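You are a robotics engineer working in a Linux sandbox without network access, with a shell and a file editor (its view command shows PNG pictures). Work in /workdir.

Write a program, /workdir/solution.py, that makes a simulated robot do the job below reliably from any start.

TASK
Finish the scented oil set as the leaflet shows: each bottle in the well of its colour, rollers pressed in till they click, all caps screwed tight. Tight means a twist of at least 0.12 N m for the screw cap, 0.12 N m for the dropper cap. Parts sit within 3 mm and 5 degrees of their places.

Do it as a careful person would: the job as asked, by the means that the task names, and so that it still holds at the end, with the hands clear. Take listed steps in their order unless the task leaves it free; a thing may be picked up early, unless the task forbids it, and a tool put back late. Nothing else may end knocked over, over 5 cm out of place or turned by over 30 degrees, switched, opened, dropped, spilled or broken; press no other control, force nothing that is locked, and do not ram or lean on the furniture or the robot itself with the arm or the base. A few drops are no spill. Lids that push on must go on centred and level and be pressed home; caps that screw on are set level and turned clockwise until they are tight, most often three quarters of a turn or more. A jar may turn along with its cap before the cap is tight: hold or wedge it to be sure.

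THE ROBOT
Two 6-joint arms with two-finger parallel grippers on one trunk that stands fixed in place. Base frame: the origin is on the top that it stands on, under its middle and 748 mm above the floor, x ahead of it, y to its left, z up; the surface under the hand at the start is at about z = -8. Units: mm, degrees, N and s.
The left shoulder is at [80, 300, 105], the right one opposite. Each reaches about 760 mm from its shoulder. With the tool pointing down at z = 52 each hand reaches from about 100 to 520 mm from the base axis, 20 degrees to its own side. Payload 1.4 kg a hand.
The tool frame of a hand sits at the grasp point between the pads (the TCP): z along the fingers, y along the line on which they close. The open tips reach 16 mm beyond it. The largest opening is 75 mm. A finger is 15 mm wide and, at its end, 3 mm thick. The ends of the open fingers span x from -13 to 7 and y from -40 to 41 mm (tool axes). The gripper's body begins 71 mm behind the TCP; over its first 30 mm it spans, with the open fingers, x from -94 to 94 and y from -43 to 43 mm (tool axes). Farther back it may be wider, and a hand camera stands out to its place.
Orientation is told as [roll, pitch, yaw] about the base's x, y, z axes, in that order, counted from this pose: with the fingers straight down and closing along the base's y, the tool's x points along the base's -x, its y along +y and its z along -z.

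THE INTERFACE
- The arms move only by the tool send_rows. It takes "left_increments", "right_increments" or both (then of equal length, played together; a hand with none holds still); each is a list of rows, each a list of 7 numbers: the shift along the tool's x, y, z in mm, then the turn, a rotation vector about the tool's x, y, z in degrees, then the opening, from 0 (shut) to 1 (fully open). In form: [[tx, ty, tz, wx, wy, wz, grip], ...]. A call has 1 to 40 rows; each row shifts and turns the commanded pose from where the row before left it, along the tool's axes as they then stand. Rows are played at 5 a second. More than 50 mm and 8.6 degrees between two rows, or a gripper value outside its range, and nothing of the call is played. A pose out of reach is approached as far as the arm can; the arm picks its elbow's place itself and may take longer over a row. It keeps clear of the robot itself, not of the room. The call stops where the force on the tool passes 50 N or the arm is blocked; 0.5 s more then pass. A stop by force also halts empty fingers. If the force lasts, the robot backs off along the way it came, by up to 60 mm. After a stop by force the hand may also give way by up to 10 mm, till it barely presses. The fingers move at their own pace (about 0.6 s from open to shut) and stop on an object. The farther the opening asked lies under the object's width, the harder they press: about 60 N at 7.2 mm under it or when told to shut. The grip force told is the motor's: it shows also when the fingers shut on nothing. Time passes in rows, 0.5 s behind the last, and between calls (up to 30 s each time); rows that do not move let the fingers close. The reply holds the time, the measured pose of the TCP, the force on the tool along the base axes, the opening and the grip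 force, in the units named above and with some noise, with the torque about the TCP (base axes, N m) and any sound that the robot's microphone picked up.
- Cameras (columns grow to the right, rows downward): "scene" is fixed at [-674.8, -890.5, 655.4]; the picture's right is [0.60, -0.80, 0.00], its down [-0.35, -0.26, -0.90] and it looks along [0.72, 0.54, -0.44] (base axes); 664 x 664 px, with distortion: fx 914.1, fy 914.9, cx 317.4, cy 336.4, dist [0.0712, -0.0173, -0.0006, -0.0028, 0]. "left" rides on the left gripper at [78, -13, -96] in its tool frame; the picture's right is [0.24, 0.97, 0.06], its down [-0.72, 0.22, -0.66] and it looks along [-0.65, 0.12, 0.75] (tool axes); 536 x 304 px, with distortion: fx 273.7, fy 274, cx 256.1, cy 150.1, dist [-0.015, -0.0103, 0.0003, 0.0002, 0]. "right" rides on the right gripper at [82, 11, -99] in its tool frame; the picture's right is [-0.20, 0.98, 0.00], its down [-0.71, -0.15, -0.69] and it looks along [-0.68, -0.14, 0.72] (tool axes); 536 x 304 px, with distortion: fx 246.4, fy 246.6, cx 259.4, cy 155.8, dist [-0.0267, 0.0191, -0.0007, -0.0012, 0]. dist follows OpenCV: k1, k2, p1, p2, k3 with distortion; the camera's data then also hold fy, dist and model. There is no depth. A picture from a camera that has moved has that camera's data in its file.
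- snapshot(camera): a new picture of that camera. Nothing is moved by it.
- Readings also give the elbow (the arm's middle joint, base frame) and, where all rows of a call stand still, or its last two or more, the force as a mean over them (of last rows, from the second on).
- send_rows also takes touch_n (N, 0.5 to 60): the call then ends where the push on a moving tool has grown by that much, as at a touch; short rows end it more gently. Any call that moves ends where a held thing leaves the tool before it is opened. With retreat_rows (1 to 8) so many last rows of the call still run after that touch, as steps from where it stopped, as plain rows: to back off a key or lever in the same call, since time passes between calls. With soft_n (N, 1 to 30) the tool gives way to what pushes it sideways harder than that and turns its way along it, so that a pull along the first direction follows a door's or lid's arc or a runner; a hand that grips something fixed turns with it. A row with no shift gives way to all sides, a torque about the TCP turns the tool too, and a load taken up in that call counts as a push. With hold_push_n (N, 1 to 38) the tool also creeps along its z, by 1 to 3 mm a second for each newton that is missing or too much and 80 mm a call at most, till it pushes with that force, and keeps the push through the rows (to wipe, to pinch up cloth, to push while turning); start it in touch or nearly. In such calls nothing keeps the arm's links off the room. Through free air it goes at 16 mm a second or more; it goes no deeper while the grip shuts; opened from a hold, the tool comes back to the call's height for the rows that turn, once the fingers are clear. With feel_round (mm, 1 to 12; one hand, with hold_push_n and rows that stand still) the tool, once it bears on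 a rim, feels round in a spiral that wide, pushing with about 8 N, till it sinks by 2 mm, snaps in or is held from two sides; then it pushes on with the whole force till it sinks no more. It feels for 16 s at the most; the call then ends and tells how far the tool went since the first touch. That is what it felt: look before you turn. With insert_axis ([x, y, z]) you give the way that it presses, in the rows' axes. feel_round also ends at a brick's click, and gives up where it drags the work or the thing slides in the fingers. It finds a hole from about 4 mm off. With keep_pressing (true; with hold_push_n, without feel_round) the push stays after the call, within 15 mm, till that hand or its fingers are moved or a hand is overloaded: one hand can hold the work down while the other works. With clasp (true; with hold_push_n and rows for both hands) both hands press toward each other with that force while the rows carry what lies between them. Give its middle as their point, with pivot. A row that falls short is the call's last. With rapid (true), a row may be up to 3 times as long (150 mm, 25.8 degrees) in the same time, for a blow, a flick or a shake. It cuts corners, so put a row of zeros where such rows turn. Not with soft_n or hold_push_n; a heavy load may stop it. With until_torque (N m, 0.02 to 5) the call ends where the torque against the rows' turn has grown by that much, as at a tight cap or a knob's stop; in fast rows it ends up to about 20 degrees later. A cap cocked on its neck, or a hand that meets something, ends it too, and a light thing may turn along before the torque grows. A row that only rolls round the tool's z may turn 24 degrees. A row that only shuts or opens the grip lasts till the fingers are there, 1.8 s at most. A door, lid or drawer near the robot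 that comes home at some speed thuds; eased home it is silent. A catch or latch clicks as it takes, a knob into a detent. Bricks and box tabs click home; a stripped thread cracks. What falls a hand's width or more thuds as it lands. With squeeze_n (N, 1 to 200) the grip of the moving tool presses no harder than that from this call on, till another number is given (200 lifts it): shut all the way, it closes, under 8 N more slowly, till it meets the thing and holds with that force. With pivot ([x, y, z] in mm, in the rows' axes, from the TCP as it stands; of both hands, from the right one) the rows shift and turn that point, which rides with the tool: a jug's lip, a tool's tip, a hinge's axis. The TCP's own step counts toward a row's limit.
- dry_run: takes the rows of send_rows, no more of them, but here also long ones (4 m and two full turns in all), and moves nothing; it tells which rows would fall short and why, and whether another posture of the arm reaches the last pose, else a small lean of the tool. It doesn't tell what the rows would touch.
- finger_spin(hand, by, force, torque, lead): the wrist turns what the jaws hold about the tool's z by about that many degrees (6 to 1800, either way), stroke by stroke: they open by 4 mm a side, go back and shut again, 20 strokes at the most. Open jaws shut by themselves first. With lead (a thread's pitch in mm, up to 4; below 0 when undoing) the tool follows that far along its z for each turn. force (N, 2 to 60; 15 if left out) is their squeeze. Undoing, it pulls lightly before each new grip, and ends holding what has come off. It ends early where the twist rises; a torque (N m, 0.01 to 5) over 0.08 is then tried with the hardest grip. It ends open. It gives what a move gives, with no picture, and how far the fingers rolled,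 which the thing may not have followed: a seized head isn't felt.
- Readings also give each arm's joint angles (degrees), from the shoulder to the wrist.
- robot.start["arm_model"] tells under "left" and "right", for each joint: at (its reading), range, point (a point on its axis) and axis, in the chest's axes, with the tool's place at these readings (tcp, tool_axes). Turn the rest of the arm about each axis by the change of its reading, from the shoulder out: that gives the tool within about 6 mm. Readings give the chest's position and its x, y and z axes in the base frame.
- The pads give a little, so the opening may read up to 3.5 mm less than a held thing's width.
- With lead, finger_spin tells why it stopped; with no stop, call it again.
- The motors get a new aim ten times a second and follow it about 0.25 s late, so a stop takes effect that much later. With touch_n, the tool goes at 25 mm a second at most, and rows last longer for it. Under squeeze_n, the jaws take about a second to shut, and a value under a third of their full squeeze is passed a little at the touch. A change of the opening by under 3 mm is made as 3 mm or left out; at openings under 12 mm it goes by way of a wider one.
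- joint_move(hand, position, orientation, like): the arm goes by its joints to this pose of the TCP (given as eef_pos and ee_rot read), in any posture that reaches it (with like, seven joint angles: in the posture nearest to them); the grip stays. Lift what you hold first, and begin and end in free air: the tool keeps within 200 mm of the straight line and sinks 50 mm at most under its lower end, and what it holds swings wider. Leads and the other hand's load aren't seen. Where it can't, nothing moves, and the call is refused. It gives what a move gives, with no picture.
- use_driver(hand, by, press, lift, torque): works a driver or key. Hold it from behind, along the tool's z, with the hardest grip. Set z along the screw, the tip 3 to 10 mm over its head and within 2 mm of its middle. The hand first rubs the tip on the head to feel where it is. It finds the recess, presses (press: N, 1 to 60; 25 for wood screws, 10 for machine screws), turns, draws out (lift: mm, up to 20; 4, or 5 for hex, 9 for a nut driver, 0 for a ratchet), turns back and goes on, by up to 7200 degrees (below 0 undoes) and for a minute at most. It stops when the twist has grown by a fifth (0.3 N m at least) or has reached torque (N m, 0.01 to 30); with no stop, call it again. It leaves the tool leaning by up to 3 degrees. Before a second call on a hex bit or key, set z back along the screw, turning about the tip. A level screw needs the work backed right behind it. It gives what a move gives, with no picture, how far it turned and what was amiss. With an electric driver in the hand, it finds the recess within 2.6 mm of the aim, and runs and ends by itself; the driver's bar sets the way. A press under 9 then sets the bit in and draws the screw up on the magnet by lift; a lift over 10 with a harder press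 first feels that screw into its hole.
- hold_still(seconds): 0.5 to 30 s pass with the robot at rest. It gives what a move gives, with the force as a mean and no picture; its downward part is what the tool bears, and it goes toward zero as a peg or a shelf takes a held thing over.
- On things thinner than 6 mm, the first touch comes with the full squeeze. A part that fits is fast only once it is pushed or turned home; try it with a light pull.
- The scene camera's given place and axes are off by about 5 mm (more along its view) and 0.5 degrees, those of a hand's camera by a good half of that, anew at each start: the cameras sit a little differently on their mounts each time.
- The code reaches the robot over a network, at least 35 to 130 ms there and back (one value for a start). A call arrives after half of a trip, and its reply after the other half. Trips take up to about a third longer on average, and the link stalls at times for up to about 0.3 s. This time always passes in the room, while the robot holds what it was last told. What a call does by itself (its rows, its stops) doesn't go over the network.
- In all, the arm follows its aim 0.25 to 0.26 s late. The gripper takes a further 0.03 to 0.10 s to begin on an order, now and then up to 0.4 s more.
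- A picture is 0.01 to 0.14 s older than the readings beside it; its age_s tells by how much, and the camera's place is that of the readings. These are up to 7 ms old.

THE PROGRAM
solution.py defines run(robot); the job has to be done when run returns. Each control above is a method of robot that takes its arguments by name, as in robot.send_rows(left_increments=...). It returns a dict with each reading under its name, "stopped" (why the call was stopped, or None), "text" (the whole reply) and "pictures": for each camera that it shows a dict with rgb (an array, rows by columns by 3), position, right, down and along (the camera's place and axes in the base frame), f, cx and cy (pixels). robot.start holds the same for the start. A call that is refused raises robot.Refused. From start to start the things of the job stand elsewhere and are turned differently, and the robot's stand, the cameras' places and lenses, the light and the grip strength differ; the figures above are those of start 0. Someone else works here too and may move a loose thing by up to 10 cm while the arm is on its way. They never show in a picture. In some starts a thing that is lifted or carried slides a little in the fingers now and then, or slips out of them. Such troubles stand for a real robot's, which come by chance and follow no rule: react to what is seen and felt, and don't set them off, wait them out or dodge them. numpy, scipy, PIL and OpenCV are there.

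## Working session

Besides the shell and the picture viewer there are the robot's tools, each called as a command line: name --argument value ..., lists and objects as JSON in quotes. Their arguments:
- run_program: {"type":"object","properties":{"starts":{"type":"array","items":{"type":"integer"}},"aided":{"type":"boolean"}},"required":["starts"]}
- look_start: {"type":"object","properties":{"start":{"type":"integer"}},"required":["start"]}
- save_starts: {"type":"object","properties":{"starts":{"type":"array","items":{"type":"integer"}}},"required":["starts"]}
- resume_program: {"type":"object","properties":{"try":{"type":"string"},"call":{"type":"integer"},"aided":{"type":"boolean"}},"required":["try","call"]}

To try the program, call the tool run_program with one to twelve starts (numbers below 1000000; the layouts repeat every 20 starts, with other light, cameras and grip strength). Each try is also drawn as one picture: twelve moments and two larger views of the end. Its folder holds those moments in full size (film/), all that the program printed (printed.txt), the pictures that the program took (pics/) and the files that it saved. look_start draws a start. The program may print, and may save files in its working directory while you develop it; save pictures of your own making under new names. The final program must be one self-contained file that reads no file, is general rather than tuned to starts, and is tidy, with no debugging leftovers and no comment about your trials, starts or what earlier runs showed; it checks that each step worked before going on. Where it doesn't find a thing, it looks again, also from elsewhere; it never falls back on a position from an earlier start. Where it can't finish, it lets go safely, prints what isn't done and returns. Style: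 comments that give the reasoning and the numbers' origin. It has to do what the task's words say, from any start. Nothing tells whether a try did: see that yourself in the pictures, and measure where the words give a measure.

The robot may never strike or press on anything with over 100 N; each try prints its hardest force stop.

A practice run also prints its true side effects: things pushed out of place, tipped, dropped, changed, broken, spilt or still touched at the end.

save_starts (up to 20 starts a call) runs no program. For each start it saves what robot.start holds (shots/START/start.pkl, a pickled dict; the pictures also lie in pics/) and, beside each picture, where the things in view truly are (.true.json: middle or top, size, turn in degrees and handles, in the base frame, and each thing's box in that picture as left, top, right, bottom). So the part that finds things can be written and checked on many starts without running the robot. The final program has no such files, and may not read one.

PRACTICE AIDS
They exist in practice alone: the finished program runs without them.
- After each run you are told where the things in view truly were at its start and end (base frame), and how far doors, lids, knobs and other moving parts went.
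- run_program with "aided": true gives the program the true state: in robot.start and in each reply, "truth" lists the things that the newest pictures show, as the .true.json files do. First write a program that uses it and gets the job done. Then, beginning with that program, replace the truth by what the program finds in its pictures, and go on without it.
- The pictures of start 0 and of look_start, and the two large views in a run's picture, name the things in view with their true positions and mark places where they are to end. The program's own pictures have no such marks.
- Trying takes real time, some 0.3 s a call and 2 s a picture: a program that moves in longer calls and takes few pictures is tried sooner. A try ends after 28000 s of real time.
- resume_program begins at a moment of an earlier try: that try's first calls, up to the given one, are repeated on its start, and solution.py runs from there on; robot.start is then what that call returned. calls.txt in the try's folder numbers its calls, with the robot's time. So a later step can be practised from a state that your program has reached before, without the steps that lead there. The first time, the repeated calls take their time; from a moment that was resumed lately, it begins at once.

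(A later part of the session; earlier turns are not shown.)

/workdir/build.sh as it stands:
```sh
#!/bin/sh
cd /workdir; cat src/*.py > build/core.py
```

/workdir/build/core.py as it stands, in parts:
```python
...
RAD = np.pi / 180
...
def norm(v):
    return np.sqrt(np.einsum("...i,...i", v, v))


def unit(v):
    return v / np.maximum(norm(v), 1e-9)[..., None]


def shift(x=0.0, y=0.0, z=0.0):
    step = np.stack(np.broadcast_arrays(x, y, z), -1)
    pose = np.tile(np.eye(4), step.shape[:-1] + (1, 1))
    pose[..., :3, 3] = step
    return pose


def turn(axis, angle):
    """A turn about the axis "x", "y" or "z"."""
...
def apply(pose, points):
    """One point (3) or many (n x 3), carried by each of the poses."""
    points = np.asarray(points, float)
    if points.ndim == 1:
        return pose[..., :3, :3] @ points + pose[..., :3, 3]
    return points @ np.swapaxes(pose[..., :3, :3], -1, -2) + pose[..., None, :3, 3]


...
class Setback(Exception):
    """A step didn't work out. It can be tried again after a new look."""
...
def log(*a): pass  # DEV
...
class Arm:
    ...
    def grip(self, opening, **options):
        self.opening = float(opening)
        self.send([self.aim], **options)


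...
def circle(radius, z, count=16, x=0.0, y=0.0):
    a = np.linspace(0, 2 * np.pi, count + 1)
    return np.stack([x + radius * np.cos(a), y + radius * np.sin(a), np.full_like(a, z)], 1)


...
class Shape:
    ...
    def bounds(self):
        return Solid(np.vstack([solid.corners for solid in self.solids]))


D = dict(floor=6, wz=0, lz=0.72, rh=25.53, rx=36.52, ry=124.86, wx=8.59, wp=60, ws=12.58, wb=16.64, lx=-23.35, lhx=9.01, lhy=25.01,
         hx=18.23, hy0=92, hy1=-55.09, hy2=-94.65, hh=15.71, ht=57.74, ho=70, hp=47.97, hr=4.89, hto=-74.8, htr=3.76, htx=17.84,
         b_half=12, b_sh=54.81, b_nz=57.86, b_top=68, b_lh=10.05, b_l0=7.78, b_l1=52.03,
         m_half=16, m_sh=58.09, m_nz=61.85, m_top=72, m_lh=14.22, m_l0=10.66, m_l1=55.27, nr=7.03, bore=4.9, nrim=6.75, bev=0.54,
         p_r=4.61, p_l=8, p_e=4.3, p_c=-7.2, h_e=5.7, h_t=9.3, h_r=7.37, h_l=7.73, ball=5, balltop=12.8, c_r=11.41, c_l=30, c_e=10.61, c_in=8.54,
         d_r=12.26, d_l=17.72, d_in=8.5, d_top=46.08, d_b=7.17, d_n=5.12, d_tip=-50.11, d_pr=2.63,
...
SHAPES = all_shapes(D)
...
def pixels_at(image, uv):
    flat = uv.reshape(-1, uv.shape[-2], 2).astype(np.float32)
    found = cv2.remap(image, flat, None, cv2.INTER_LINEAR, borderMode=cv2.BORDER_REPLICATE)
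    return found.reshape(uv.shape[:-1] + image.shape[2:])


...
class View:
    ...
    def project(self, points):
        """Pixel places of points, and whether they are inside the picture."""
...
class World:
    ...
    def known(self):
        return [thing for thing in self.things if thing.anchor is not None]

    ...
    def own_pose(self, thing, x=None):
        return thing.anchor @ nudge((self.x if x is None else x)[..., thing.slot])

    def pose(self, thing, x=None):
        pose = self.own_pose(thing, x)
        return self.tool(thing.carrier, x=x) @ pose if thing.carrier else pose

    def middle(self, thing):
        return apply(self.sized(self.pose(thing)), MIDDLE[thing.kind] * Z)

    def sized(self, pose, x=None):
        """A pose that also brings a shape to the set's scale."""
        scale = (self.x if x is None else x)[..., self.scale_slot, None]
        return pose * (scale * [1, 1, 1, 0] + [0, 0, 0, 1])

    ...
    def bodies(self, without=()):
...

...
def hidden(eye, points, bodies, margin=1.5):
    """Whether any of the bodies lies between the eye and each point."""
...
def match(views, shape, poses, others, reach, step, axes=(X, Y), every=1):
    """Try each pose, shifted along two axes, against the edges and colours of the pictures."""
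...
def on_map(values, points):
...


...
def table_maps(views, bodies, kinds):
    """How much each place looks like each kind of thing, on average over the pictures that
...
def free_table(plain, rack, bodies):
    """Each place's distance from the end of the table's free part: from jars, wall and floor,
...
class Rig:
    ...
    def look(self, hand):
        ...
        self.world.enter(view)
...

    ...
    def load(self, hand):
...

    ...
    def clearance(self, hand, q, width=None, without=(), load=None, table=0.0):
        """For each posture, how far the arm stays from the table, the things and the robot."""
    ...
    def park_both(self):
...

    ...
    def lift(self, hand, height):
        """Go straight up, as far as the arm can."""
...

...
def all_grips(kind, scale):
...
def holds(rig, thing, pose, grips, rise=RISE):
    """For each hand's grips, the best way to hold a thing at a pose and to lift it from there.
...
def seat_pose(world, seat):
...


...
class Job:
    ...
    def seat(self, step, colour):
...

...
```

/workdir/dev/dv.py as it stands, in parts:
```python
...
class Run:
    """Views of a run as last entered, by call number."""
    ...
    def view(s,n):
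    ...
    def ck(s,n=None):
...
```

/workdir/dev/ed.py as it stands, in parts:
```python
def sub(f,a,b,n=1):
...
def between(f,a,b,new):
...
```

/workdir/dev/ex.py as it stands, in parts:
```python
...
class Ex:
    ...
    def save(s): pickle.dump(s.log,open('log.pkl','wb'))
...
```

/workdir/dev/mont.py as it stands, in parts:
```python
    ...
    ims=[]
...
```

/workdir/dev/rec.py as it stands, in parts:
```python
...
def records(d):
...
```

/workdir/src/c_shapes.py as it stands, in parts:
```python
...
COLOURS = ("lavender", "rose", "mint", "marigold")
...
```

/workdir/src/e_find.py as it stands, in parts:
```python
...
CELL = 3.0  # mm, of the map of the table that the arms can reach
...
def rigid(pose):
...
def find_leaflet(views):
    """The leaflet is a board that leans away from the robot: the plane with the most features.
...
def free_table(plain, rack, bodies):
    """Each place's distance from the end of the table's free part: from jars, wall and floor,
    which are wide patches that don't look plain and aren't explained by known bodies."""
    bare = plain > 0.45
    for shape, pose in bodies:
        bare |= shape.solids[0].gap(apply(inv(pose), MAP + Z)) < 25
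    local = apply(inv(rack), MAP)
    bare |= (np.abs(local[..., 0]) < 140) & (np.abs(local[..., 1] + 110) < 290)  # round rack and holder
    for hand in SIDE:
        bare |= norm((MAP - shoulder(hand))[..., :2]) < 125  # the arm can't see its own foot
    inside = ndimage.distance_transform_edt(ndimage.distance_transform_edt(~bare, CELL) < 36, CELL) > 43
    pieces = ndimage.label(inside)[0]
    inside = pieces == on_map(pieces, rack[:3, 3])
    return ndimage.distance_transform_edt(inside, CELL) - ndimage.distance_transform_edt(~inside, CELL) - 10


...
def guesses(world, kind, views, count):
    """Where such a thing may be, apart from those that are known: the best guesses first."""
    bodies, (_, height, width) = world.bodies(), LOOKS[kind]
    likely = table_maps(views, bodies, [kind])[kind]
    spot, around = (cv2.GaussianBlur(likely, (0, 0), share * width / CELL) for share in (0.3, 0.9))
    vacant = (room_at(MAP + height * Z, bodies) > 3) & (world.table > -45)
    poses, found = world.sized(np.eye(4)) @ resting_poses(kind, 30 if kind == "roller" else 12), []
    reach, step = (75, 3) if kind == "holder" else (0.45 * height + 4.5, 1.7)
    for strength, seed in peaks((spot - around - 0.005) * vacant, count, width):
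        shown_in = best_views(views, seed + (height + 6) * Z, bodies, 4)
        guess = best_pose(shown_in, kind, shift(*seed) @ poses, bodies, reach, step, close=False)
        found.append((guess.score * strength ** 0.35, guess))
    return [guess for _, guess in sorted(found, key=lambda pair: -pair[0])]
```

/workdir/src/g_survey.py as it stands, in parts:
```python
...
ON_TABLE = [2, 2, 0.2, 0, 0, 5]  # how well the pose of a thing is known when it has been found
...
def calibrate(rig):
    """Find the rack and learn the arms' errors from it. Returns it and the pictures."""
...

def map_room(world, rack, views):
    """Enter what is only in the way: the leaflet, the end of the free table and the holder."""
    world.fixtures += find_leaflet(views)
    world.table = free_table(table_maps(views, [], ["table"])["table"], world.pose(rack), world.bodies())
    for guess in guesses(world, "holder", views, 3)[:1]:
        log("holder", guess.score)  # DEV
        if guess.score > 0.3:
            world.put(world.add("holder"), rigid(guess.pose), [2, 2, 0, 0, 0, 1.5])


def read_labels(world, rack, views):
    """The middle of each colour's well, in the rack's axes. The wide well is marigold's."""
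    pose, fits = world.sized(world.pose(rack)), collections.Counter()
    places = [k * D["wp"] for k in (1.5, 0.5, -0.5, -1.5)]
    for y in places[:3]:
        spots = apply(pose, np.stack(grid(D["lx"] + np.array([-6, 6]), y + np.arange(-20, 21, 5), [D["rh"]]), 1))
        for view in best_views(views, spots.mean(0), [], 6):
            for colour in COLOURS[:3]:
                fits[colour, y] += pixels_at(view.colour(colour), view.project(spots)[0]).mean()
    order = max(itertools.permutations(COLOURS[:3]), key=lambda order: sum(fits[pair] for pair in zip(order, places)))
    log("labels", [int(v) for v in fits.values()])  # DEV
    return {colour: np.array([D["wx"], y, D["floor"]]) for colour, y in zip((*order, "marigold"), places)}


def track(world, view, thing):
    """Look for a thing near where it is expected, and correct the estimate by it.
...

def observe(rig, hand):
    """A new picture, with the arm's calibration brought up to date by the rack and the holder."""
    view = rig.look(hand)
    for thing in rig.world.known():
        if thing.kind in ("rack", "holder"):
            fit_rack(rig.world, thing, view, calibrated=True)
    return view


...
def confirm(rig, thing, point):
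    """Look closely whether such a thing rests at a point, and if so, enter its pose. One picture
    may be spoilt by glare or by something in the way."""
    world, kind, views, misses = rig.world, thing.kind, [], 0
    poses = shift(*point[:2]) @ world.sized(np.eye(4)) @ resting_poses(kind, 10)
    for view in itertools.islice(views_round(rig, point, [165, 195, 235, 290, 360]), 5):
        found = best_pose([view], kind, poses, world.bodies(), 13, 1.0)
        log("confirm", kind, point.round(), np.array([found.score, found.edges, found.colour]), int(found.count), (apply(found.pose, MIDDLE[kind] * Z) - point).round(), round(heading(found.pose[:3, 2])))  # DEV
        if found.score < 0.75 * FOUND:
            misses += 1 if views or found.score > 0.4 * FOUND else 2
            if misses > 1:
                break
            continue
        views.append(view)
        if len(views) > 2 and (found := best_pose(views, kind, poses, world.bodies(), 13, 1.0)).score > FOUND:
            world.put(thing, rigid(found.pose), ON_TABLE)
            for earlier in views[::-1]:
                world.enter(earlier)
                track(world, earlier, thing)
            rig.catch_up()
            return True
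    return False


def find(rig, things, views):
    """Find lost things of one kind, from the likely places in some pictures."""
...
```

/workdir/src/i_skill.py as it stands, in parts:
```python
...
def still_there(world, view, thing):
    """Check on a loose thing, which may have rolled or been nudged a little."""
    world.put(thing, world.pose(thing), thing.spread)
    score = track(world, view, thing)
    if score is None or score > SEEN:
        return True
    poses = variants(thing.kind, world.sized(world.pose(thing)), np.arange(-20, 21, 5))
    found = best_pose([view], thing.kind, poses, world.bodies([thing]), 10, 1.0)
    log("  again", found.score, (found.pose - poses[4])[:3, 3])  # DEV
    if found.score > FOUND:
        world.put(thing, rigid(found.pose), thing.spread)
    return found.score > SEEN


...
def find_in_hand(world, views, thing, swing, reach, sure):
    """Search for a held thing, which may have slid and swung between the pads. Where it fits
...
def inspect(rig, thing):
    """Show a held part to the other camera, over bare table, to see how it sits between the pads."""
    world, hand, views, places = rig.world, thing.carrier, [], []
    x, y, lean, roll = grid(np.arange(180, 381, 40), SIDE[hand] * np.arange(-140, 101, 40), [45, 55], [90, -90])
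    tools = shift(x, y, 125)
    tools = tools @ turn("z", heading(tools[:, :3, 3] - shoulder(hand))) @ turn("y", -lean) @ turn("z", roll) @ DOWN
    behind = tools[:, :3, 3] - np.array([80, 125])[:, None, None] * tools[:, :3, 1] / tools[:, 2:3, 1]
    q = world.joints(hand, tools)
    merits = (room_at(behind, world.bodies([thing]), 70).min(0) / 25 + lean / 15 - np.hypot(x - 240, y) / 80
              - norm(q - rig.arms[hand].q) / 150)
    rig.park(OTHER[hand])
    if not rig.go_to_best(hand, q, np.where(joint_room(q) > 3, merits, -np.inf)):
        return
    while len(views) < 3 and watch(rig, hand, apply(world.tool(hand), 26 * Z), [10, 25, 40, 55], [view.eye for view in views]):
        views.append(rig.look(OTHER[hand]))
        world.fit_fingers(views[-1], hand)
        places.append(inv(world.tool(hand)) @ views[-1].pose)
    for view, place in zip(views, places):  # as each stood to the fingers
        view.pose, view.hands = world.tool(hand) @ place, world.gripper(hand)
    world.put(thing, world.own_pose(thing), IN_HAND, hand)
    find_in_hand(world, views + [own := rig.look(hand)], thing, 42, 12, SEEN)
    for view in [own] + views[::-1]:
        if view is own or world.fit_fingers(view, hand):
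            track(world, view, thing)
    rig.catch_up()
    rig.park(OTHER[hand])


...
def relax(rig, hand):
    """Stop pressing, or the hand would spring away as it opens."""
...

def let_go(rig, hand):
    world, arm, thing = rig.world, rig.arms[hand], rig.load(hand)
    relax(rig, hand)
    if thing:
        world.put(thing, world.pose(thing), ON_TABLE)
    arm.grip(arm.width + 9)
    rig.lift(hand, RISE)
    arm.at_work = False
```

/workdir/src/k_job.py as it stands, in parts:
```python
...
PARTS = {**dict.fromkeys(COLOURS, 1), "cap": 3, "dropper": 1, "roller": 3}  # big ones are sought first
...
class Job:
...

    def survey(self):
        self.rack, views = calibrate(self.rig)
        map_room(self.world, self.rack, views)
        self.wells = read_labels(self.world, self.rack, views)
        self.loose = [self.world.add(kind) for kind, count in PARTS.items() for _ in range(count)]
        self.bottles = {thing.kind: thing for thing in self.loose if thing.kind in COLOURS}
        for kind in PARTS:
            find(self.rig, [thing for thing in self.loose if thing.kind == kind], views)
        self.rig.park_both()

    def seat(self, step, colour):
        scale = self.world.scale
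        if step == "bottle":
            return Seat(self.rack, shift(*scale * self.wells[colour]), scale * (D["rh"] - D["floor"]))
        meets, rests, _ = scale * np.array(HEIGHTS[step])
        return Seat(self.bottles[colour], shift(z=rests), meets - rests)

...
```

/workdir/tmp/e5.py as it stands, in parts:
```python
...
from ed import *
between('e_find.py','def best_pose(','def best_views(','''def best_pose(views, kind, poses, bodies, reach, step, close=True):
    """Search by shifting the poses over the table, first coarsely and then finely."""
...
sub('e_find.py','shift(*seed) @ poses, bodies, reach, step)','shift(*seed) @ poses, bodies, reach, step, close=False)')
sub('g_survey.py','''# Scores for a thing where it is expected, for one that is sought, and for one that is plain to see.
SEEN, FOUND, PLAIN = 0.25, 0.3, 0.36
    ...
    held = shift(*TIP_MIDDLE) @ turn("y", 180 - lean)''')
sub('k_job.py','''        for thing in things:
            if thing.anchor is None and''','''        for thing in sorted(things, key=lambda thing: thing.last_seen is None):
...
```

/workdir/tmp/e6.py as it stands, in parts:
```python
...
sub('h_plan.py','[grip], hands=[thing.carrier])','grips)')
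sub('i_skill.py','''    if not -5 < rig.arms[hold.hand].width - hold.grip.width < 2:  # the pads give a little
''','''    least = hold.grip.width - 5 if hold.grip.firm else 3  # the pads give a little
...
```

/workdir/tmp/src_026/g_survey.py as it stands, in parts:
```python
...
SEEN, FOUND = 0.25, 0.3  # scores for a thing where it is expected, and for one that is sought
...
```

resume_program --try "030_start22" --call 899 --aided true

```text
start 22: the program ran to its end; ended at 1358 s after 14 calls; force stops 0; side effects: scent rose cap is still touched; picture: runs/031_start22/film.png
truly, at the start (base frame, mm): lavender oil bottle middle [334.0, 563.0, 26.0], turned -44.0 degrees; rose oil bottle middle [277.0, 344.0, 26.0], turned 138.0 degrees; mint oil bottle middle [286.0, 281.0, 26.0], turned -166.0 degrees; marigold oil bottle middle [415.0, 230.0, 28.0], turned -53.0 degrees; roller insert middle [121.0, -115.0, -1.0], turned -95.0 degrees; screw cap middle [283.0, 207.0, 3.0], turned 170.0 degrees; roller insert middle [456.0, 177.0, -1.0], turned 8.0 degrees; screw cap middle [137.0, 27.0, 3.0], turned -146.0 degrees; roller insert middle [214.0, 231.0, -1.0], turned 175.0 degrees; screw cap middle [431.0, -232.0, 3.0], turned -9.0 degrees; dropper cap middle [427.0, -69.0, 6.0], turned 26.0 degrees; lavender jar middle [594.0, -385.0, 58.0], turned -111.0 degrees; mint jar middle [665.0, -238.0, 65.0], turned -88.0 degrees; leaflet middle [687.0, 166.0, 136.0], turned -98.0 degrees
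truly, at the end (base frame, mm): lavender oil bottle middle [366.0, 292.0, 32.0], turned -6.0 degrees; rose oil bottle middle [360.0, 234.0, 32.0], turned 174.0 degrees; mint oil bottle middle [344.0, 168.0, 100.0], turned 150.0 degrees; marigold oil bottle middle [348.0, 116.0, 34.0], turned -7.0 degrees; screw cap middle [283.0, 207.0, 3.0], turned 170.0 degrees; roller insert middle [360.0, 234.0, 68.0], turned 149.0 degrees; screw cap middle [330.0, 152.0, 130.0], turned 57.0 degrees; roller insert middle [366.0, 292.0, 68.0], turned 131.0 degrees; screw cap middle [431.0, -232.0, 3.0], turned -9.0 degrees; dropper cap middle [427.0, -69.0, 6.0], turned 26.0 degrees; leaflet middle [687.0, 166.0, 136.0], turned -98.0 degrees; lavender jar middle [594.0, -385.0, 58.0], turned -111.0 degrees
899 [('mint oil ', [354.0, 175.0, 32.0]), ('mint oil ', [354.0, 175.0, 32.0])]
[355.4, 167.8, 82.3] None
900 [('mint oil ', [354.0, 175.0, 32.0]), ('mint oil ', [354.0, 175.0, 32.0])]
[355.8, 166.8, 82.0] None
901 [('mint oil ', [354.0, 176.0, 32.0]), ('mint oil ', [354.0, 176.0, 32.0])]
[356.5, 168.2, 135.3] None
902 [('mint oil ', [355.0, 176.0, 85.0]), ('mint oil ', [355.0, 176.0, 85.0])]
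[320.6, 129.4, 140.1] None
903 [('mint oil ', [344.0, 168.0, 100.0]), ('mint oil ', [344.0, 168.0, 100.0])]
```

```bash
cd /workdir; ls runs/031_start22/pics | grep png | tr '\n' ' '; python3 - <<'E'
import cv2,glob,numpy as np
F=sorted(glob.glob('/workdir/runs/031_start22/pics/*left.png'))[-5:]
cv2.imwrite('/workdir/tmp/a.png',np.hstack([cv2.resize(cv2.imread(f)[110:290,170:350],None,fx=2,fy=2,interpolation=cv2.INTER_CUBIC) for f in [F[0]]+F[2:]]))
E
```

```text
959_left.png 960_scene.png 962_left.png 963_scene.png 965_left.png 966_scene.png 968_left.png 969_scene.png 971_left.png 972_scene.png 
```

View /workdir/tmp/a.png

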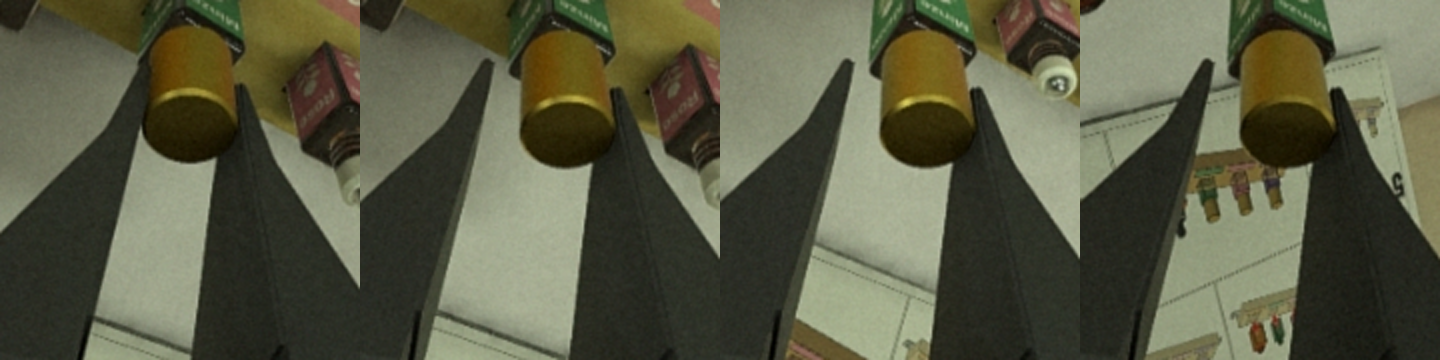

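```bash
cd /workdir; cat > solution.py <<'E'
import sys;sys.path[:0]=['/workdir/dev']
from rec import *
def run(robot):
    R=records('/workdir/runs/030_start22')
    def show(n,r):
        T=robot.snapshot(camera='left')['truth']
        print(n,r['left_eef_pos'],r['left_grip_width'],r['left_grasp_force'],r['left_force'],[(t['centre'],t['tilt']) for t in T if 'mint oil' in t['name']])
    name,k,r=R[900];show(900,getattr(robot,name)(**k))
    for o in (31,38,46,55):
        show(o,robot.send_rows(left_increments=[[0]*6+[o/75]]))
    show('up',robot.send_rows(left_increments=[[0,0,-12,0,0,0,o/75]]))
E
```

```text
(no output)
```

resume_program --try "030_start22" --call 899 --aided true

```text
start 22: the program ran to its end; ended at 1357 s after 12 calls; force stops 0; side effects: the hand isn't clear of scent marigold; picture: runs/032_start22/film.png
truly, at the start (base frame, mm): lavender oil bottle middle [334.0, 563.0, 26.0], turned -44.0 degrees; rose oil bottle middle [277.0, 344.0, 26.0], turned 138.0 degrees; mint oil bottle middle [286.0, 281.0, 26.0], turned -166.0 degrees; marigold oil bottle middle [415.0, 230.0, 28.0], turned -53.0 degrees; roller insert middle [121.0, -115.0, -1.0], turned -95.0 degrees; screw cap middle [283.0, 207.0, 3.0], turned 170.0 degrees; roller insert middle [456.0, 177.0, -1.0], turned 8.0 degrees; screw cap middle [137.0, 27.0, 3.0], turned -146.0 degrees; roller insert middle [214.0, 231.0, -1.0], turned 175.0 degrees; screw cap middle [431.0, -232.0, 3.0], turned -9.0 degrees; dropper cap middle [427.0, -69.0, 6.0], turned 26.0 degrees; lavender jar middle [594.0, -385.0, 58.0], turned -111.0 degrees; mint jar middle [665.0, -238.0, 65.0], turned -88.0 degrees; leaflet middle [687.0, 166.0, 136.0], turned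 -98.0 degrees
truly, at the end (base frame, mm): lavender oil bottle middle [366.0, 292.0, 32.0], turned -6.0 degrees; rose oil bottle middle [360.0, 234.0, 32.0], turned 174.0 degrees; mint oil bottle middle [354.0, 174.0, 32.0], turned 174.0 degrees; marigold oil bottle middle [348.0, 116.0, 34.0], turned -7.0 degrees; screw cap middle [283.0, 207.0, 3.0], turned 170.0 degrees; roller insert middle [360.0, 234.0, 68.0], turned 149.0 degrees; screw cap middle [354.0, 174.0, 69.0], turned 77.0 degrees; roller insert middle [366.0, 292.0, 68.0], turned 131.0 degrees; screw cap middle [431.0, -232.0, 3.0], turned -9.0 degrees; dropper cap middle [427.0, -69.0, 6.0], turned 26.0 degrees; leaflet middle [687.0, 166.0, 136.0], turned -98.0 degrees; lavender jar middle [594.0, -385.0, 58.0], turned -111.0 degrees
900 [355.6, 168.2, 82.1] 22.0 50.9 [-0.8, 1.2, 1.5] [([354.0, 175.0, 32.0], 0)]
31 [355.8, 166.9, 82.0] 30.8 0.0 [1.2, -0.2, 1.1] [([354.0, 176.0, 32.0], 3)]
38 [356.1, 165.3, 82.1] 37.6 0.0 [0.0, -1.2, 3.2] [([354.0, 176.0, 32.0], 4)]
46 [357.3, 164.4, 82.7] 45.8 0.0 [0.5, 0.0, 1.9] [([354.0, 174.0, 32.0], 0)]
55 [356.3, 165.1, 82.7] 54.8 0.1 [-2.1, 0.5, -0.3] [([354.0, 174.0, 32.0], 0)]
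up [352.3, 165.6, 89.6] 54.8 0.0 [-1.8, 0.1, -2.2] [([354.0, 174.0, 32.0], 0)]
```

```bash
cd /workdir; cat > tmp/p4.py <<'E'
import sys;sys.path[:0]=['/workdir/dev']
from plansim import *
R=Run(sys.argv[1]);job=R.ck(int(sys.argv[2]));w=job.world;rig=job.rig;k=sys.argv[3]
ln=lambda g:round(np.arctan2(g.held[0,2],-g.held[2,2])/RAD)
t=job.bottles[k];G=all_grips(k,w.scale);seat=job.seat('bottle',k);P=seat_pose(w,seat)
for x in w.known(): print(x.kind,w.middle(x).round(),end=' ')
H=holds(rig,t,w.pose(t),G);T=holds(rig,t,P,{a:b for a,b in G.items() if b.firm},seat.entry+25)
print('\n',len(H),len(T),'table',on_map(w.table,w.middle(t)),[f[0].bounds.corners[:4].round().astype(int).tolist() for f in w.fixtures[3:]])
im=cv2.applyColorMap(np.clip(w.table+100,0,255).astype(np.uint8),cv2.COLORMAP_JET);im[np.abs(w.table)<2]=0
cv2.imwrite('tmp/a.png',im[::-1,::-1])
E
python3 tmp/p4.py 030_start33 335 marigold
```

```text
rack [206.  96.   0.] holder [ 335. -148.    0.] lavender [188. 192.  38.] rose [206. 129.  39.] mint [224.  68.  39.] marigold [342. 470.  32.] cap [ 381. -166.   12.] cap [379.  53.  12.] dropper [  88. -108.   13.] roller [ 208. -175.    8.] roller [287.   8.   8.] roller [105.  82.   8.] 
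 0 59 table -41.32091952673165 [[[482, -93, 2], [645, -40, 318], [334, 363, 2], [497, 416, 318]]]
```

```bash
cd /workdir; cat > tmp/p5.py <<'E'
import sys;sys.path[:0]=['/workdir/dev']
from plansim import *
import json,glob
o=[]
for s in range(20):
    T=[]
    for f in glob.glob(f'shots/{s}/pics/*.true.json'):
        j=json.load(open(f));T+=j if isinstance(j,list) else j.get('things',[])
    J=[t for t in T if 'jar' in t['name']];P=[t for t in T if any(k in t['name'] for k in('bottle','cap','roller'))]
    o.append((s,int(min(norm(np.subtract(a['centre'],b['centre'])[:2]) for a in J for b in P))))
print(o,[j['size'] for j in J])
R=Run('030_start33');job=R.ck(335);w=job.world
V=[R.view(n) for n in R.V if 10<n<198]
ims=[]
for B in ([],[b for b in w.bodies() ]):
    m=table_maps(V,B,['table'])['table'];t=free_table(m,w.pose(job.rack),w.bodies())
    im=cv2.cvtColor((m*255).astype(np.uint8),cv2.COLOR_GRAY2BGR);im[np.abs(t)<2]=(0,0,255);im[np.abs(w.table)<2]=(255,0,0);ims.append(im[::-1,::-1]);print(on_map(t,np.array([342,470,0])))
cv2.imwrite('tmp/a.png',np.hstack(ims))
E
python3 tmp/p5.py
```

```text
[(0, 342), (1, 301), (2, 222), (3, 276), (4, 229), (5, 284), (6, 413), (7, 216), (8, 204), (9, 243), (10, 222), (11, 274), (12, 247), (13, 266), (14, 249), (15, 193), (16, 265), (17, 255), (18, 370), (19, 317)] [[90.0, 90.0, 148.0], [90.0, 90.0, 148.0], [88.0, 88.0, 122.0], [90.0, 90.0, 148.0], [90.0, 90.0, 148.0], [88.0, 88.0, 122.0], [90.0, 90.0, 148.0], [90.0, 90.0, 148.0], [88.0, 88.0, 122.0]]
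198.06249061279644
195.05608988762074
```

View /workdir/tmp/a.png

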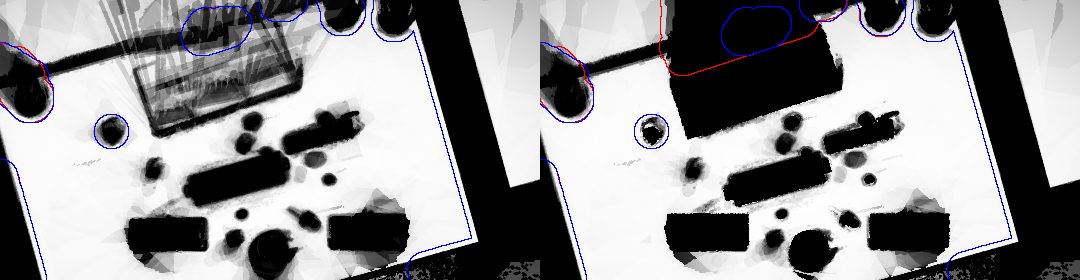

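```bash
cd /workdir; cat > tmp/e.py <<'E'
import sys;sys.path[:0]=['/workdir/dev']
from ed import *
sub('e_find.py','CELL) < 36, CELL) > 43','CELL) < 42, CELL) > 49')
sub('e_find.py','(world.table > -45)','(world.table > -70)')
between('g_survey.py','def map_room(','def read_labels','''def find_holder(world, views):
    """The parts' holder is only in the way."""
    for guess in guesses(world, "holder", views, 3)[:1]:
        log("holder", guess.score)  # DEV
        if guess.score > 0.3:
            world.put(world.add("holder"), rigid(guess.pose), [2, 2, 0, 0, 0, 1.5])


''')
between('k_job.py','    def survey(','    def seat(','''    def survey(self):
        world, (self.rack, views) = self.world, calibrate(self.rig)
        plain = table_maps(views, [], ["table"])["table"]
        world.fixtures += find_leaflet(views)
        world.table = free_table(plain, world.pose(self.rack), world.bodies())
        find_holder(world, views)
        self.wells = read_labels(world, self.rack, views)
        self.loose = [world.add(kind) for kind, count in PARTS.items() for _ in range(count)]
        self.bottles = {thing.kind: thing for thing in self.loose if thing.kind in COLOURS}
        for kind in PARTS:
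            find(self.rig, [thing for thing in self.loose if thing.kind == kind], views)
        world.table = free_table(plain, world.pose(self.rack), world.bodies())  # the parts explain more of it
        self.rig.park_both()

''')
between('i_skill.py','def let_go(',None,'''def let_go(rig, hand):
    """Open as wide as there is room for, since a thing can cling to a pad, and go up."""
    world, arm, thing = rig.world, rig.arms[hand], rig.load(hand)
    relax(rig, hand)
    if thing:
        world.put(thing, world.pose(thing), ON_TABLE)
    widths = np.minimum(arm.width + np.arange(9, 46, 6), 75)
    gaps = np.array([rig.clearance(hand, arm.q[None], width)[0] for width in widths])
    arm.grip(widths[np.minimum.accumulate(gaps) >= min(gaps[0] - 0.5, 3)][-1])
    rig.lift(hand, RISE)
    arm.at_work = False


''')
E
python3 tmp/e.py; dev/lg 030_start28 640 830 | grep -v "finger\|lower\|tap\|confirm" | cut -c1-130 | head -60; dev/tr 030_start28 cap 634 | cut -c1-500
```

```text
642 settle 3 [-.59 -.29 .31 -.09 -.36 -.25]
644 right cap [.36 .45 .66] 86 3 [-.05 .01 .79 .05 0. -0.]
646 settle 2 [.04 -.15 .02 .24 .08 .04]
647 gripped 20.5 21.34
656 inhand .12 .13 [-0. -6. -42.]
656 right cap [.31 .37 .68] 73 4 [-.03 .01 -1.19 .25 -2.62 0.]
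656 left cap [.46 .62 .55] 77 7 [.26 -.12 -.62 .27 -.51 .06]
656 left cap [.15 .45 .11] 118 0 [0. -0. 0. 0. -0. 0.]
656 left cap [.23 .57 .17] 110 0 [-0. 0. -0. 0. -0. -0.]
658 deliver [('lavender', 6), ('rose', 6), ('mint', 6)]
663 left mint [.19 .4 .23] 103 0 [0. 0. 0. 0. 0. 0.]
663 right mint [.31 .41 .59] 14 0 [0. 0. 0. 0. 0. 0.]
663 inhand .37 .37 [-.75 .75 -3.]
663 left cap [.39 .5 .61] 46 1 [-.05 -.06 -.05 -.05 .13 -0.]
663 right cap [.36 .41 .78] 73 2 [-.01 -.01 .01 .25 .1 .05]
664 settle 1 [-.87 .05 -.03 -.15 .23 -0.]
665 left mint [.22 .45 .24] 103 0 [0. 0. 0. 0. 0. 0.]
665 left cap [.41 .54 .58] 69 3 [.03 .12 .11 .18 .09 .01]
665 settle 0 [-.69 .04 -.15 0. .34 -.04]
691 PRINT Setback: the cap doesn't go in
691 SETBACK the cap doesn't go in
695 CHECKPOINT JOB cap real 844 cpu 102
703 inhand .14 .14 [-.75 -.75 3.]
703 right cap [.35 .43 .65] 71 1 [-.18 -.08 -.9 -.44 -.75 .01]
703 left cap [.52 .62 .7] 80 9 [.59 .08 .89 .44 -.26 .05]
703 left cap [.14 .39 .14] 117 0 [0. 0. 0. -0. -0. 0.]
703 left cap [.24 .59 .17] 111 0 [-0. 0. 0. -0. -0. 0.]
705 deliver [('lavender', 6), ('rose', 6), ('mint', 6)]
710 left mint [.2 .4 .24] 103 0 [0. 0. 0. 0. 0. 0.]
710 right mint [.34 .4 .7] 15 2 [-.11 .25 0. -.07 -.03 .03]
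710 inhand .32 .33 [-.75 -.75 6.]
710 left cap [.39 .5 .59] 46 1 [-.05 -.09 -.03 -.05 .13 -.01]
710 right cap [.36 .41 .74] 77 1 [.01 -.06 -0. .08 .05 .01]
711 settle 1 [.01 .09 -.76 .29 -.16 .03]
712 left mint [.2 .4 .24] 102 0 [0. 0. 0. -0. -0. -0.]
712 left cap [.43 .55 .62] 72 3 [-.01 .07 .11 .08 .1 .01]
712 settle 0 [.02 .11 -.95 .3 -.04 .03]
739 PRINT Setback: the cap doesn't go in
739 SETBACK the cap doesn't go in
743 CHECKPOINT JOB cap real 917 cpu 104
751 inhand .13 .14 [-.75 -.75 6.]
751 right cap [.37 .45 .68] 78 1 [-.39 -.14 -.85 .15 .26 -0.]
751 left cap [.51 .63 .65] 82 8 [.48 .08 .8 .36 0. .03]
751 left cap [.15 .4 .15] 117 0 [0. 0. 0. -0. 0. 0.]
751 left cap [.25 .64 .16] 109 7 [.11 -.07 .08 .06 .12 .02]
753 deliver [('lavender', 6), ('rose', 6), ('mint', 6)]
758 left rose [.34 .43 .63] 104 9 [-.16 -.04 .01 .04 .1 -3.22]
758 right rose [.39 .44 .77] 15 7 [-.06 -.68 -.04 .17 -.02 .14]
758 inhand .35 .35 [-.75 .75 -3.]
758 left cap [.37 .45 .67] 48 1 [-.04 -.02 -.07 .04 .05 -0.]
758 right cap [.36 .41 .78] 77 0 [-.01 -.02 -0. .05 .08 -0.]
759 settle 1 [-.45 .25 -.58 .24 .33 -.52]
760 left rose [.36 .45 .65] 102 1 [-.08 -.02 -0. .01 .11 -.44]
760 left cap [.3 .4 .57] 71 0 [.03 -0. -.03 -0. -.02 -0.]
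760 settle 0 [-.32 .13 -.8 .21 .48 -.95]
786 PRINT Setback: the cap doesn't go in
786 SETBACK the cap doesn't go in
790 CHECKPOINT JOB cap real 987 cpu 106
798 inhand .11 .16 [2.25 -6. -30.]
798 right cap [.4 .49 .68] 77 0 [-.28 -.1 -.35 .19 .36 -.01]
4-644x169 [518,-331,10] t90; 4-1006x226 [430,-168,10] t90; 4-1159x243 [479,-286,10] t90; 4-1345x268 [233,-318,11] t90; 651-1024x16 [226,-4,119] t80; 662-870x6 [296,-14,105] t1; 665-874x4 [296,-14,95] t1; 698-1357x8 [223,-1,117] t72; 757-1031x4 [284,42,105] t1; 760-1033x2 [284,41,95] t1; 803-803x1 [314,260,12] t94; 808-808x1 [314,264,15] t93; 817-850x12 [309,254,10] t90; 858-863x4 [184,17,121] t80; 899-911x5 [297,-13,78] t0; 993-1498x61 [296,-13,72] t0; 1056-1068x5 [283,42,78] t0; 1148-1498x44 [2
```

```bash
cd /workdir; ./build.sh; python3 tmp/v3.py 38 030_start28:651,653,655,662,663,665,760; dev/lg 030_start28 665 672 | cut -c1-100 | tail -9;  dev/lg 030_start28 760 768 | cut -c1-100 | tail -9
```

```text
665 left cap [.41 .54 .58] 69 3 [.03 .12 .11 .18 .09 .01]
665 settle 0 [-.69 .04 -.15 0. .34 -.04]
666 lower 16.05 17.33 [-.34 -.62 -.11 .37 -.1] 
667 lower 14.85 17.18 [-1.04 .06 -.3 .64 .31] 
668 lower 13.65 16.92 [-1.11 -.03 -.32 .64 .25] 
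669 lower 12.45 16.76 [-.79 -.2 -.42 .78 .28] 
670 tap [0. 0.] 17.07 [.29 1.12]
671 tap [-.33 .3] 16.83 [.76 .74]
672 tap [.06 -.63] 16.92 [1.38 1.97]
760 settle 0 [-.32 .13 -.8 .21 .48 -.95]
761 lower 16.69 18.28 [-.61 -.26 -.17 .52 -.63] 
762 lower 15.49 17.58 [-.91 .43 -.37 .59 -.38] 
763 lower 14.29 17.55 [-.64 -.33 -.5 .66 -.5] 
764 lower 13.09 17.23 [-.64 -.25 -.76 .63 -.26] 
765 tap [0. 0.] 16.82 [.65 .65]
766 tap [-.33 .3] 17.04 [1.11 .62]
767 tap [.06 -.63] 17.37 [1.51 .76]
768 tap [.47 .62] 17.37 [2.58 .62]
```

View /workdir/tmp/a.png

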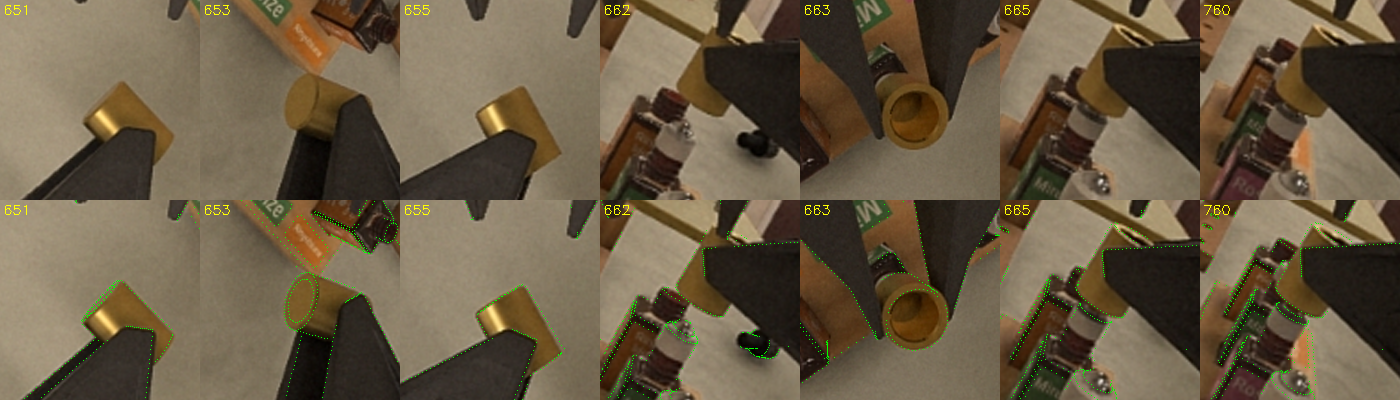

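```bash
cd /workdir; cat > tmp/c1.py <<'E'
import sys;sys.path[:0]=['/workdir/build','/workdir/dev']
from dv import *
import glob
rows=[]
for d in sorted(glob.glob('runs/030_*')+glob.glob('runs/028_*')):
    R=Run('/workdir/'+d)
    for n in list(R.V)[::2]:
        th=R.V[n][1];caps=[i for i,t in enumerate(th) if t[0]=='cap']
        eye=R.V[n][0]['pose'][:3,3];caps=[i for i in caps if norm(th[i][1][:3,3]-eye)<300 and abs(th[i][1][2,2])<.5]
        if not caps: continue
        v=R.view(n)
        for i in caps:
            P=th[i][1];B=[(SHAPES[k],p) for j,(k,p,c) in enumerate(th) if j!=i]
            m=match([v],SHAPES['cap'],P[None],B,2,.5,v.pose[:3,:2].T)
            if m.edges<.35: continue
            P=m.pose
            for z,sg in((0,-1),(D['c_l'],1)):
                cos=sg*unit(eye-apply(P,z*Z))@unit(P[:3,2])
                if cos<.2: continue
                pts=apply(P,np.vstack([circle(r,z,24)[1:] for r in(10,7,4)]));uv,ins=v.project(pts);ins&=~hidden(eye,pts,B+v.hands)
                ok=ins.reshape(3,-1).all(0)
                if ok.mean()<.6: continue
                L=np.log(pixels_at(v.image,uv).mean(1)+.03).reshape(3,-1)[:,ok]
                rows.append((int(d.split('start')[1]),n,sg,cos,norm(P[:3,3]-eye),np.median(L[0])-np.median(L[1:]),np.median(np.abs(L[1:]-np.median(L[0]))),np.exp(np.median(L[1:]))))
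A=np.array(rows);np.save('tmp/c1.npy',A)
for lo,hi in((.2,.3),(.3,.45),(.45,.6),(.6,1)):
  for sg in(-1,1):
    S=A[(A[:,2]==sg)&(A[:,3]>lo)&(A[:,3]<=hi)];print(lo,sg,len(S),*[np.percentile(S[:,c],[2,10,50,90,98]).round(2) for c in(5,6,7)])
print(A[(A[:,3]>.35)&((A[:,2]<0)==(A[:,6]<.1))].round(2)[:30])
E
python3 tmp/c1.py
```

```text
0.2 -1 13 [0.25 0.26 0.59 0.94 1.03] [0.25 0.26 0.59 0.94 1.03] [0.21 0.23 0.32 0.41 0.42]
0.2 1 12 [-0.06 -0.04  0.    0.04  0.04] [0.01 0.01 0.04 0.05 0.06] [0.41 0.43 0.63 0.73 0.77]
0.3 -1 23 [0.45 0.79 1.04 1.34 1.37] [0.48 0.79 1.04 1.34 1.37] [0.15 0.16 0.21 0.25 0.3 ]
0.3 1 22 [-0.04 -0.03  0.02  0.09  0.23] [0.01 0.02 0.04 0.09 0.23] [0.27 0.41 0.54 0.63 0.68]
0.45 -1 37 [-0.01  1.04  1.44  1.64  1.79] [0.02 1.04 1.44 1.64 1.79] [0.09 0.1  0.14 0.21 0.69]
0.45 1 21 [-0.02 -0.01  0.01  0.05  0.06] [0.01 0.01 0.02 0.05 0.06] [0.46 0.5  0.56 0.66 0.71]
0.6 -1 46 [0.83 0.9  1.2  1.48 1.58] [0.83 0.9  1.2  1.48 1.58] [0.11 0.13 0.17 0.23 0.25]
0.6 1 41 [-0.07 -0.03  0.    0.66  0.81] [0.01 0.01 0.02 0.66 0.81] [0.29 0.33 0.56 0.66 0.78]
[[  4.   232.     1.     0.67 265.9    0.13   0.13   0.45]
 [ 28.   637.     1.     0.83 172.24   0.94   0.94   0.25]
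 [ 28.   644.     1.     0.94 154.38   0.78   0.78   0.31]
 [ 28.   653.    -1.     0.54 191.86  -0.02   0.02   0.69]
 [ 28.   656.     1.     0.94 156.47   0.66   0.66   0.33]
 [ 28.   748.    -1.     0.53 192.65  -0.01   0.01   0.69]
 [ 28.   751.     1.     0.93 157.66   0.66   0.66   0.33]
 [ 28.   803.     1.     0.93 157.32   0.73   0.73   0.3 ]]
```

```bash
cd /workdir; cat > tmp/e.py <<'E'
import sys;sys.path[:0]=['/workdir/dev']
from ed import *
sub('g_survey.py','def observe(','''def swap_ends(world, views, thing):
    """A cap's outline is the same both ways round. But at the open end, the middle is half as
    bright as the rim or less. Turns the cap round if the pictures say so, and returns whether."""
    if thing.kind != "cap":
        return False
    pose, votes = world.sized(world.pose(thing)), 0.0
    for view, (z, outward) in itertools.product(views, ((0, -1), (D["c_l"], 1))):
        facing = outward * unit(view.eye - apply(pose, z * Z)) @ pose[:3, 2]
        rings = apply(pose, np.vstack([circle(radius, z, 24) for radius in (10, 7, 4)]))
        uv, shown = view.project(rings)
        shown = (shown & ~hidden(view.eye, rings, world.bodies([thing]) + view.hands)).reshape(3, -1).all(0)
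        if facing > 0.25 and shown.mean() > 0.6:
            levels = np.log(pixels_at(view.image, uv).mean(1) + 0.03).reshape(3, -1)[:, shown]
            votes += outward * facing * (np.clip(np.median(levels[0]) - np.median(levels[1:]), 0, 0.7) - 0.25)
    log("  ends", votes)  # DEV
    if votes > 0.08:
        swapped = world.own_pose(thing) @ shift(z=world.scale * D["c_l"]) @ turn("x", 180)
        world.put(thing, swapped, thing.spread, thing.carrier)
    return votes > 0.08


def observe(''')
sub('g_survey.py','''                track(world, earlier, thing)
''','''                track(world, earlier, thing)
            swap_ends(world, views, thing)
''')
sub('i_skill.py','''    score = track(world, view, thing)
    if score is None''','''    score = track(world, view, thing)
    if score and score > SEEN and swap_ends(world, [view], thing):
        raise Setback("the cap lies the other way round")
    if score is None''')
sub('i_skill.py','''    find_in_hand(world, views + [own := rig.look(hand)], thing, 42, 12, SEEN)
''','''    find_in_hand(world, views + [own := rig.look(hand)], thing, 42, 12, SEEN)
    swap_ends(world, views + [own], thing)
''')
E
python3 tmp/e.py; dev/lg 030_start30 388 440 | grep -v "finger\|confirm" | cut -c1-110 | head -34; dev/lg 030_start22 384 420 | grep -v "finger\|confirm" | cut -c1-110 | head -18;  python3 tmp/v3.py 30 030_start30:393,395,397,404,405,407,409
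```

```text
394 inhand .31 .35 [.75 -1.5 -6.]
394 right roller [.37 .39 .94] 90 1 [.99 -.02 -.28 0. -.27 0.]
394 left roller [.39 .4 .97] 60 8 [-1.47 .15 -.07 .03 -1.2 0.]
394 left roller [.44 .47 .9] 27 1 [-.12 -.07 -.03 0. .11 -0.]
394 left roller [.36 .37 .96] 74 9 [-.11 .22 .21 -.02 -.42 -.01]
396 deliver [('lavender', 6), ('rose', 6), ('mint', 6)]
401 left rose [.37 .44 .73] 165 1 [.01 .11 -.03 -.02 -.01 .66]
401 right rose [.35 .4 .77] 136 15 [-.14 .2 -.14 .03 -.13 -.03]
401 inhand .34 .34 [-.75 .75 3.]
401 left roller [.44 .45 .96] 44 2 [.16 -.07 .12 .05 -.23 .01]
401 right roller [.26 .33 .66] 92 2 [0. .01 .07 -.04 .25 -0.]
402 settle 1 [-.1 .48 -1.07 .17 .4 .18]
403 left rose [.38 .44 .72] 161 1 [.11 -.11 .03 .04 .04 .04]
403 left roller [.23 .24 .96] 45 0 [0. -0. 0. -0. -0. -0.]
403 settle 0 [.22 .46 -.88 .27 .42 .2]
404 lower 10.01 9.84 [-.43 -.14 .18 .48 .31] 
405 lower 8.81 9.94 [-.26 -.12 .04 .28 .44] 
406 lower 7.61 9.79 [-1.18 -.58 -.17 .31 .46] 
407 lower 6.41 8.26 [-.72 -.75 -.04 .16 .18] 
408 lower 6.41 7.42 [1.23 -.65 .13 -.18 .26] 
409 lower 6.41 6.82 [1.17 -.35 .32 .09 .14] 
410 lower 6.41 7.22 [.15 0. .42 .24 .49] 
411 lower 5.21 5.26 [.57 -.18 .57 .15 .39] 
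412 lower 4.01 4.55 [.9 -.22 .88 .46 -.01] 
413 lower 2.81 4.77 [.15 -.42 .59 .19 .46] 
414 lower 1.61 4.7 [-.18 -.44 .53 .28 .45] 
415 lower .41 5.34 [-2.04 -2.82 -.11 .59 .44] 
416 tap [0. 0.] 5.52 [2.2 3.24]
417 tap [-.33 .3] 5.54 [1.71 3.23]
418 tap [.06 -.63] 5.76 [1.45 3.05]
419 tap [.47 .62] 5.87 [2.29 2.93]
420 tap [-.89 -.16] 6.07 [3.2 2.3]
421 tap [.85 -.54] 5.87 [3.02 2.62]
422 tap [-.29 1.06] 6.19 [2.39 3.08]
385 inhand .32 .32 [.75 -.75 -0.]
385 right mint [.35 .42 .7] 159 2 [-1. .04 -.18 .21 .22 -.76]
385 left mint [.31 .38 .66] 171 8 [.27 -.09 .07 .29 -1.11 -0.]
387 settle 2 [-.61 -.5 .65 -.49 -.25 .07]
388 right mint [.3 .4 .55] 152 4 [.27 -.06 .24 .01 -.09 -.11]
388 settle 0 [-1.07 -.1 .22 -.47 -.12 .23]
389 lower 21.89 22.38 [-1. -.66 -.59 -.31 -.08] 
390 lower 20.69 20.34 [.53 .89 -.39 -.82 .29] 
391 lower 20.69 20.37 [-.15 .49 -.57 -.63 -.02] 
392 lower 20.69 20.19 [.15 .18 -.55 -.73 .27] 
393 lower 19.49 20.19 [.15 .18 -.55 -.73 .27] 
394 lower 18.29 19.69 [-.35 .36 -.55 -.73 .27] 
395 lower 17.09 18.73 [1.42 -.06 -.5 -1.12 .36] 
396 lower 15.89 18.73 [.43 .16 -.66 -1.02 .36] 
397 lower 14.69 18.86 [.54 .56 -.08 .15 .49] 
398 tap [0. 0.] 18.68 [-.81 -1.6]
399 tap [-.33 .3] 18.3 [-.87 -.3]
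400 tap [.06 -.63] 19.38 [.45 .24]
```

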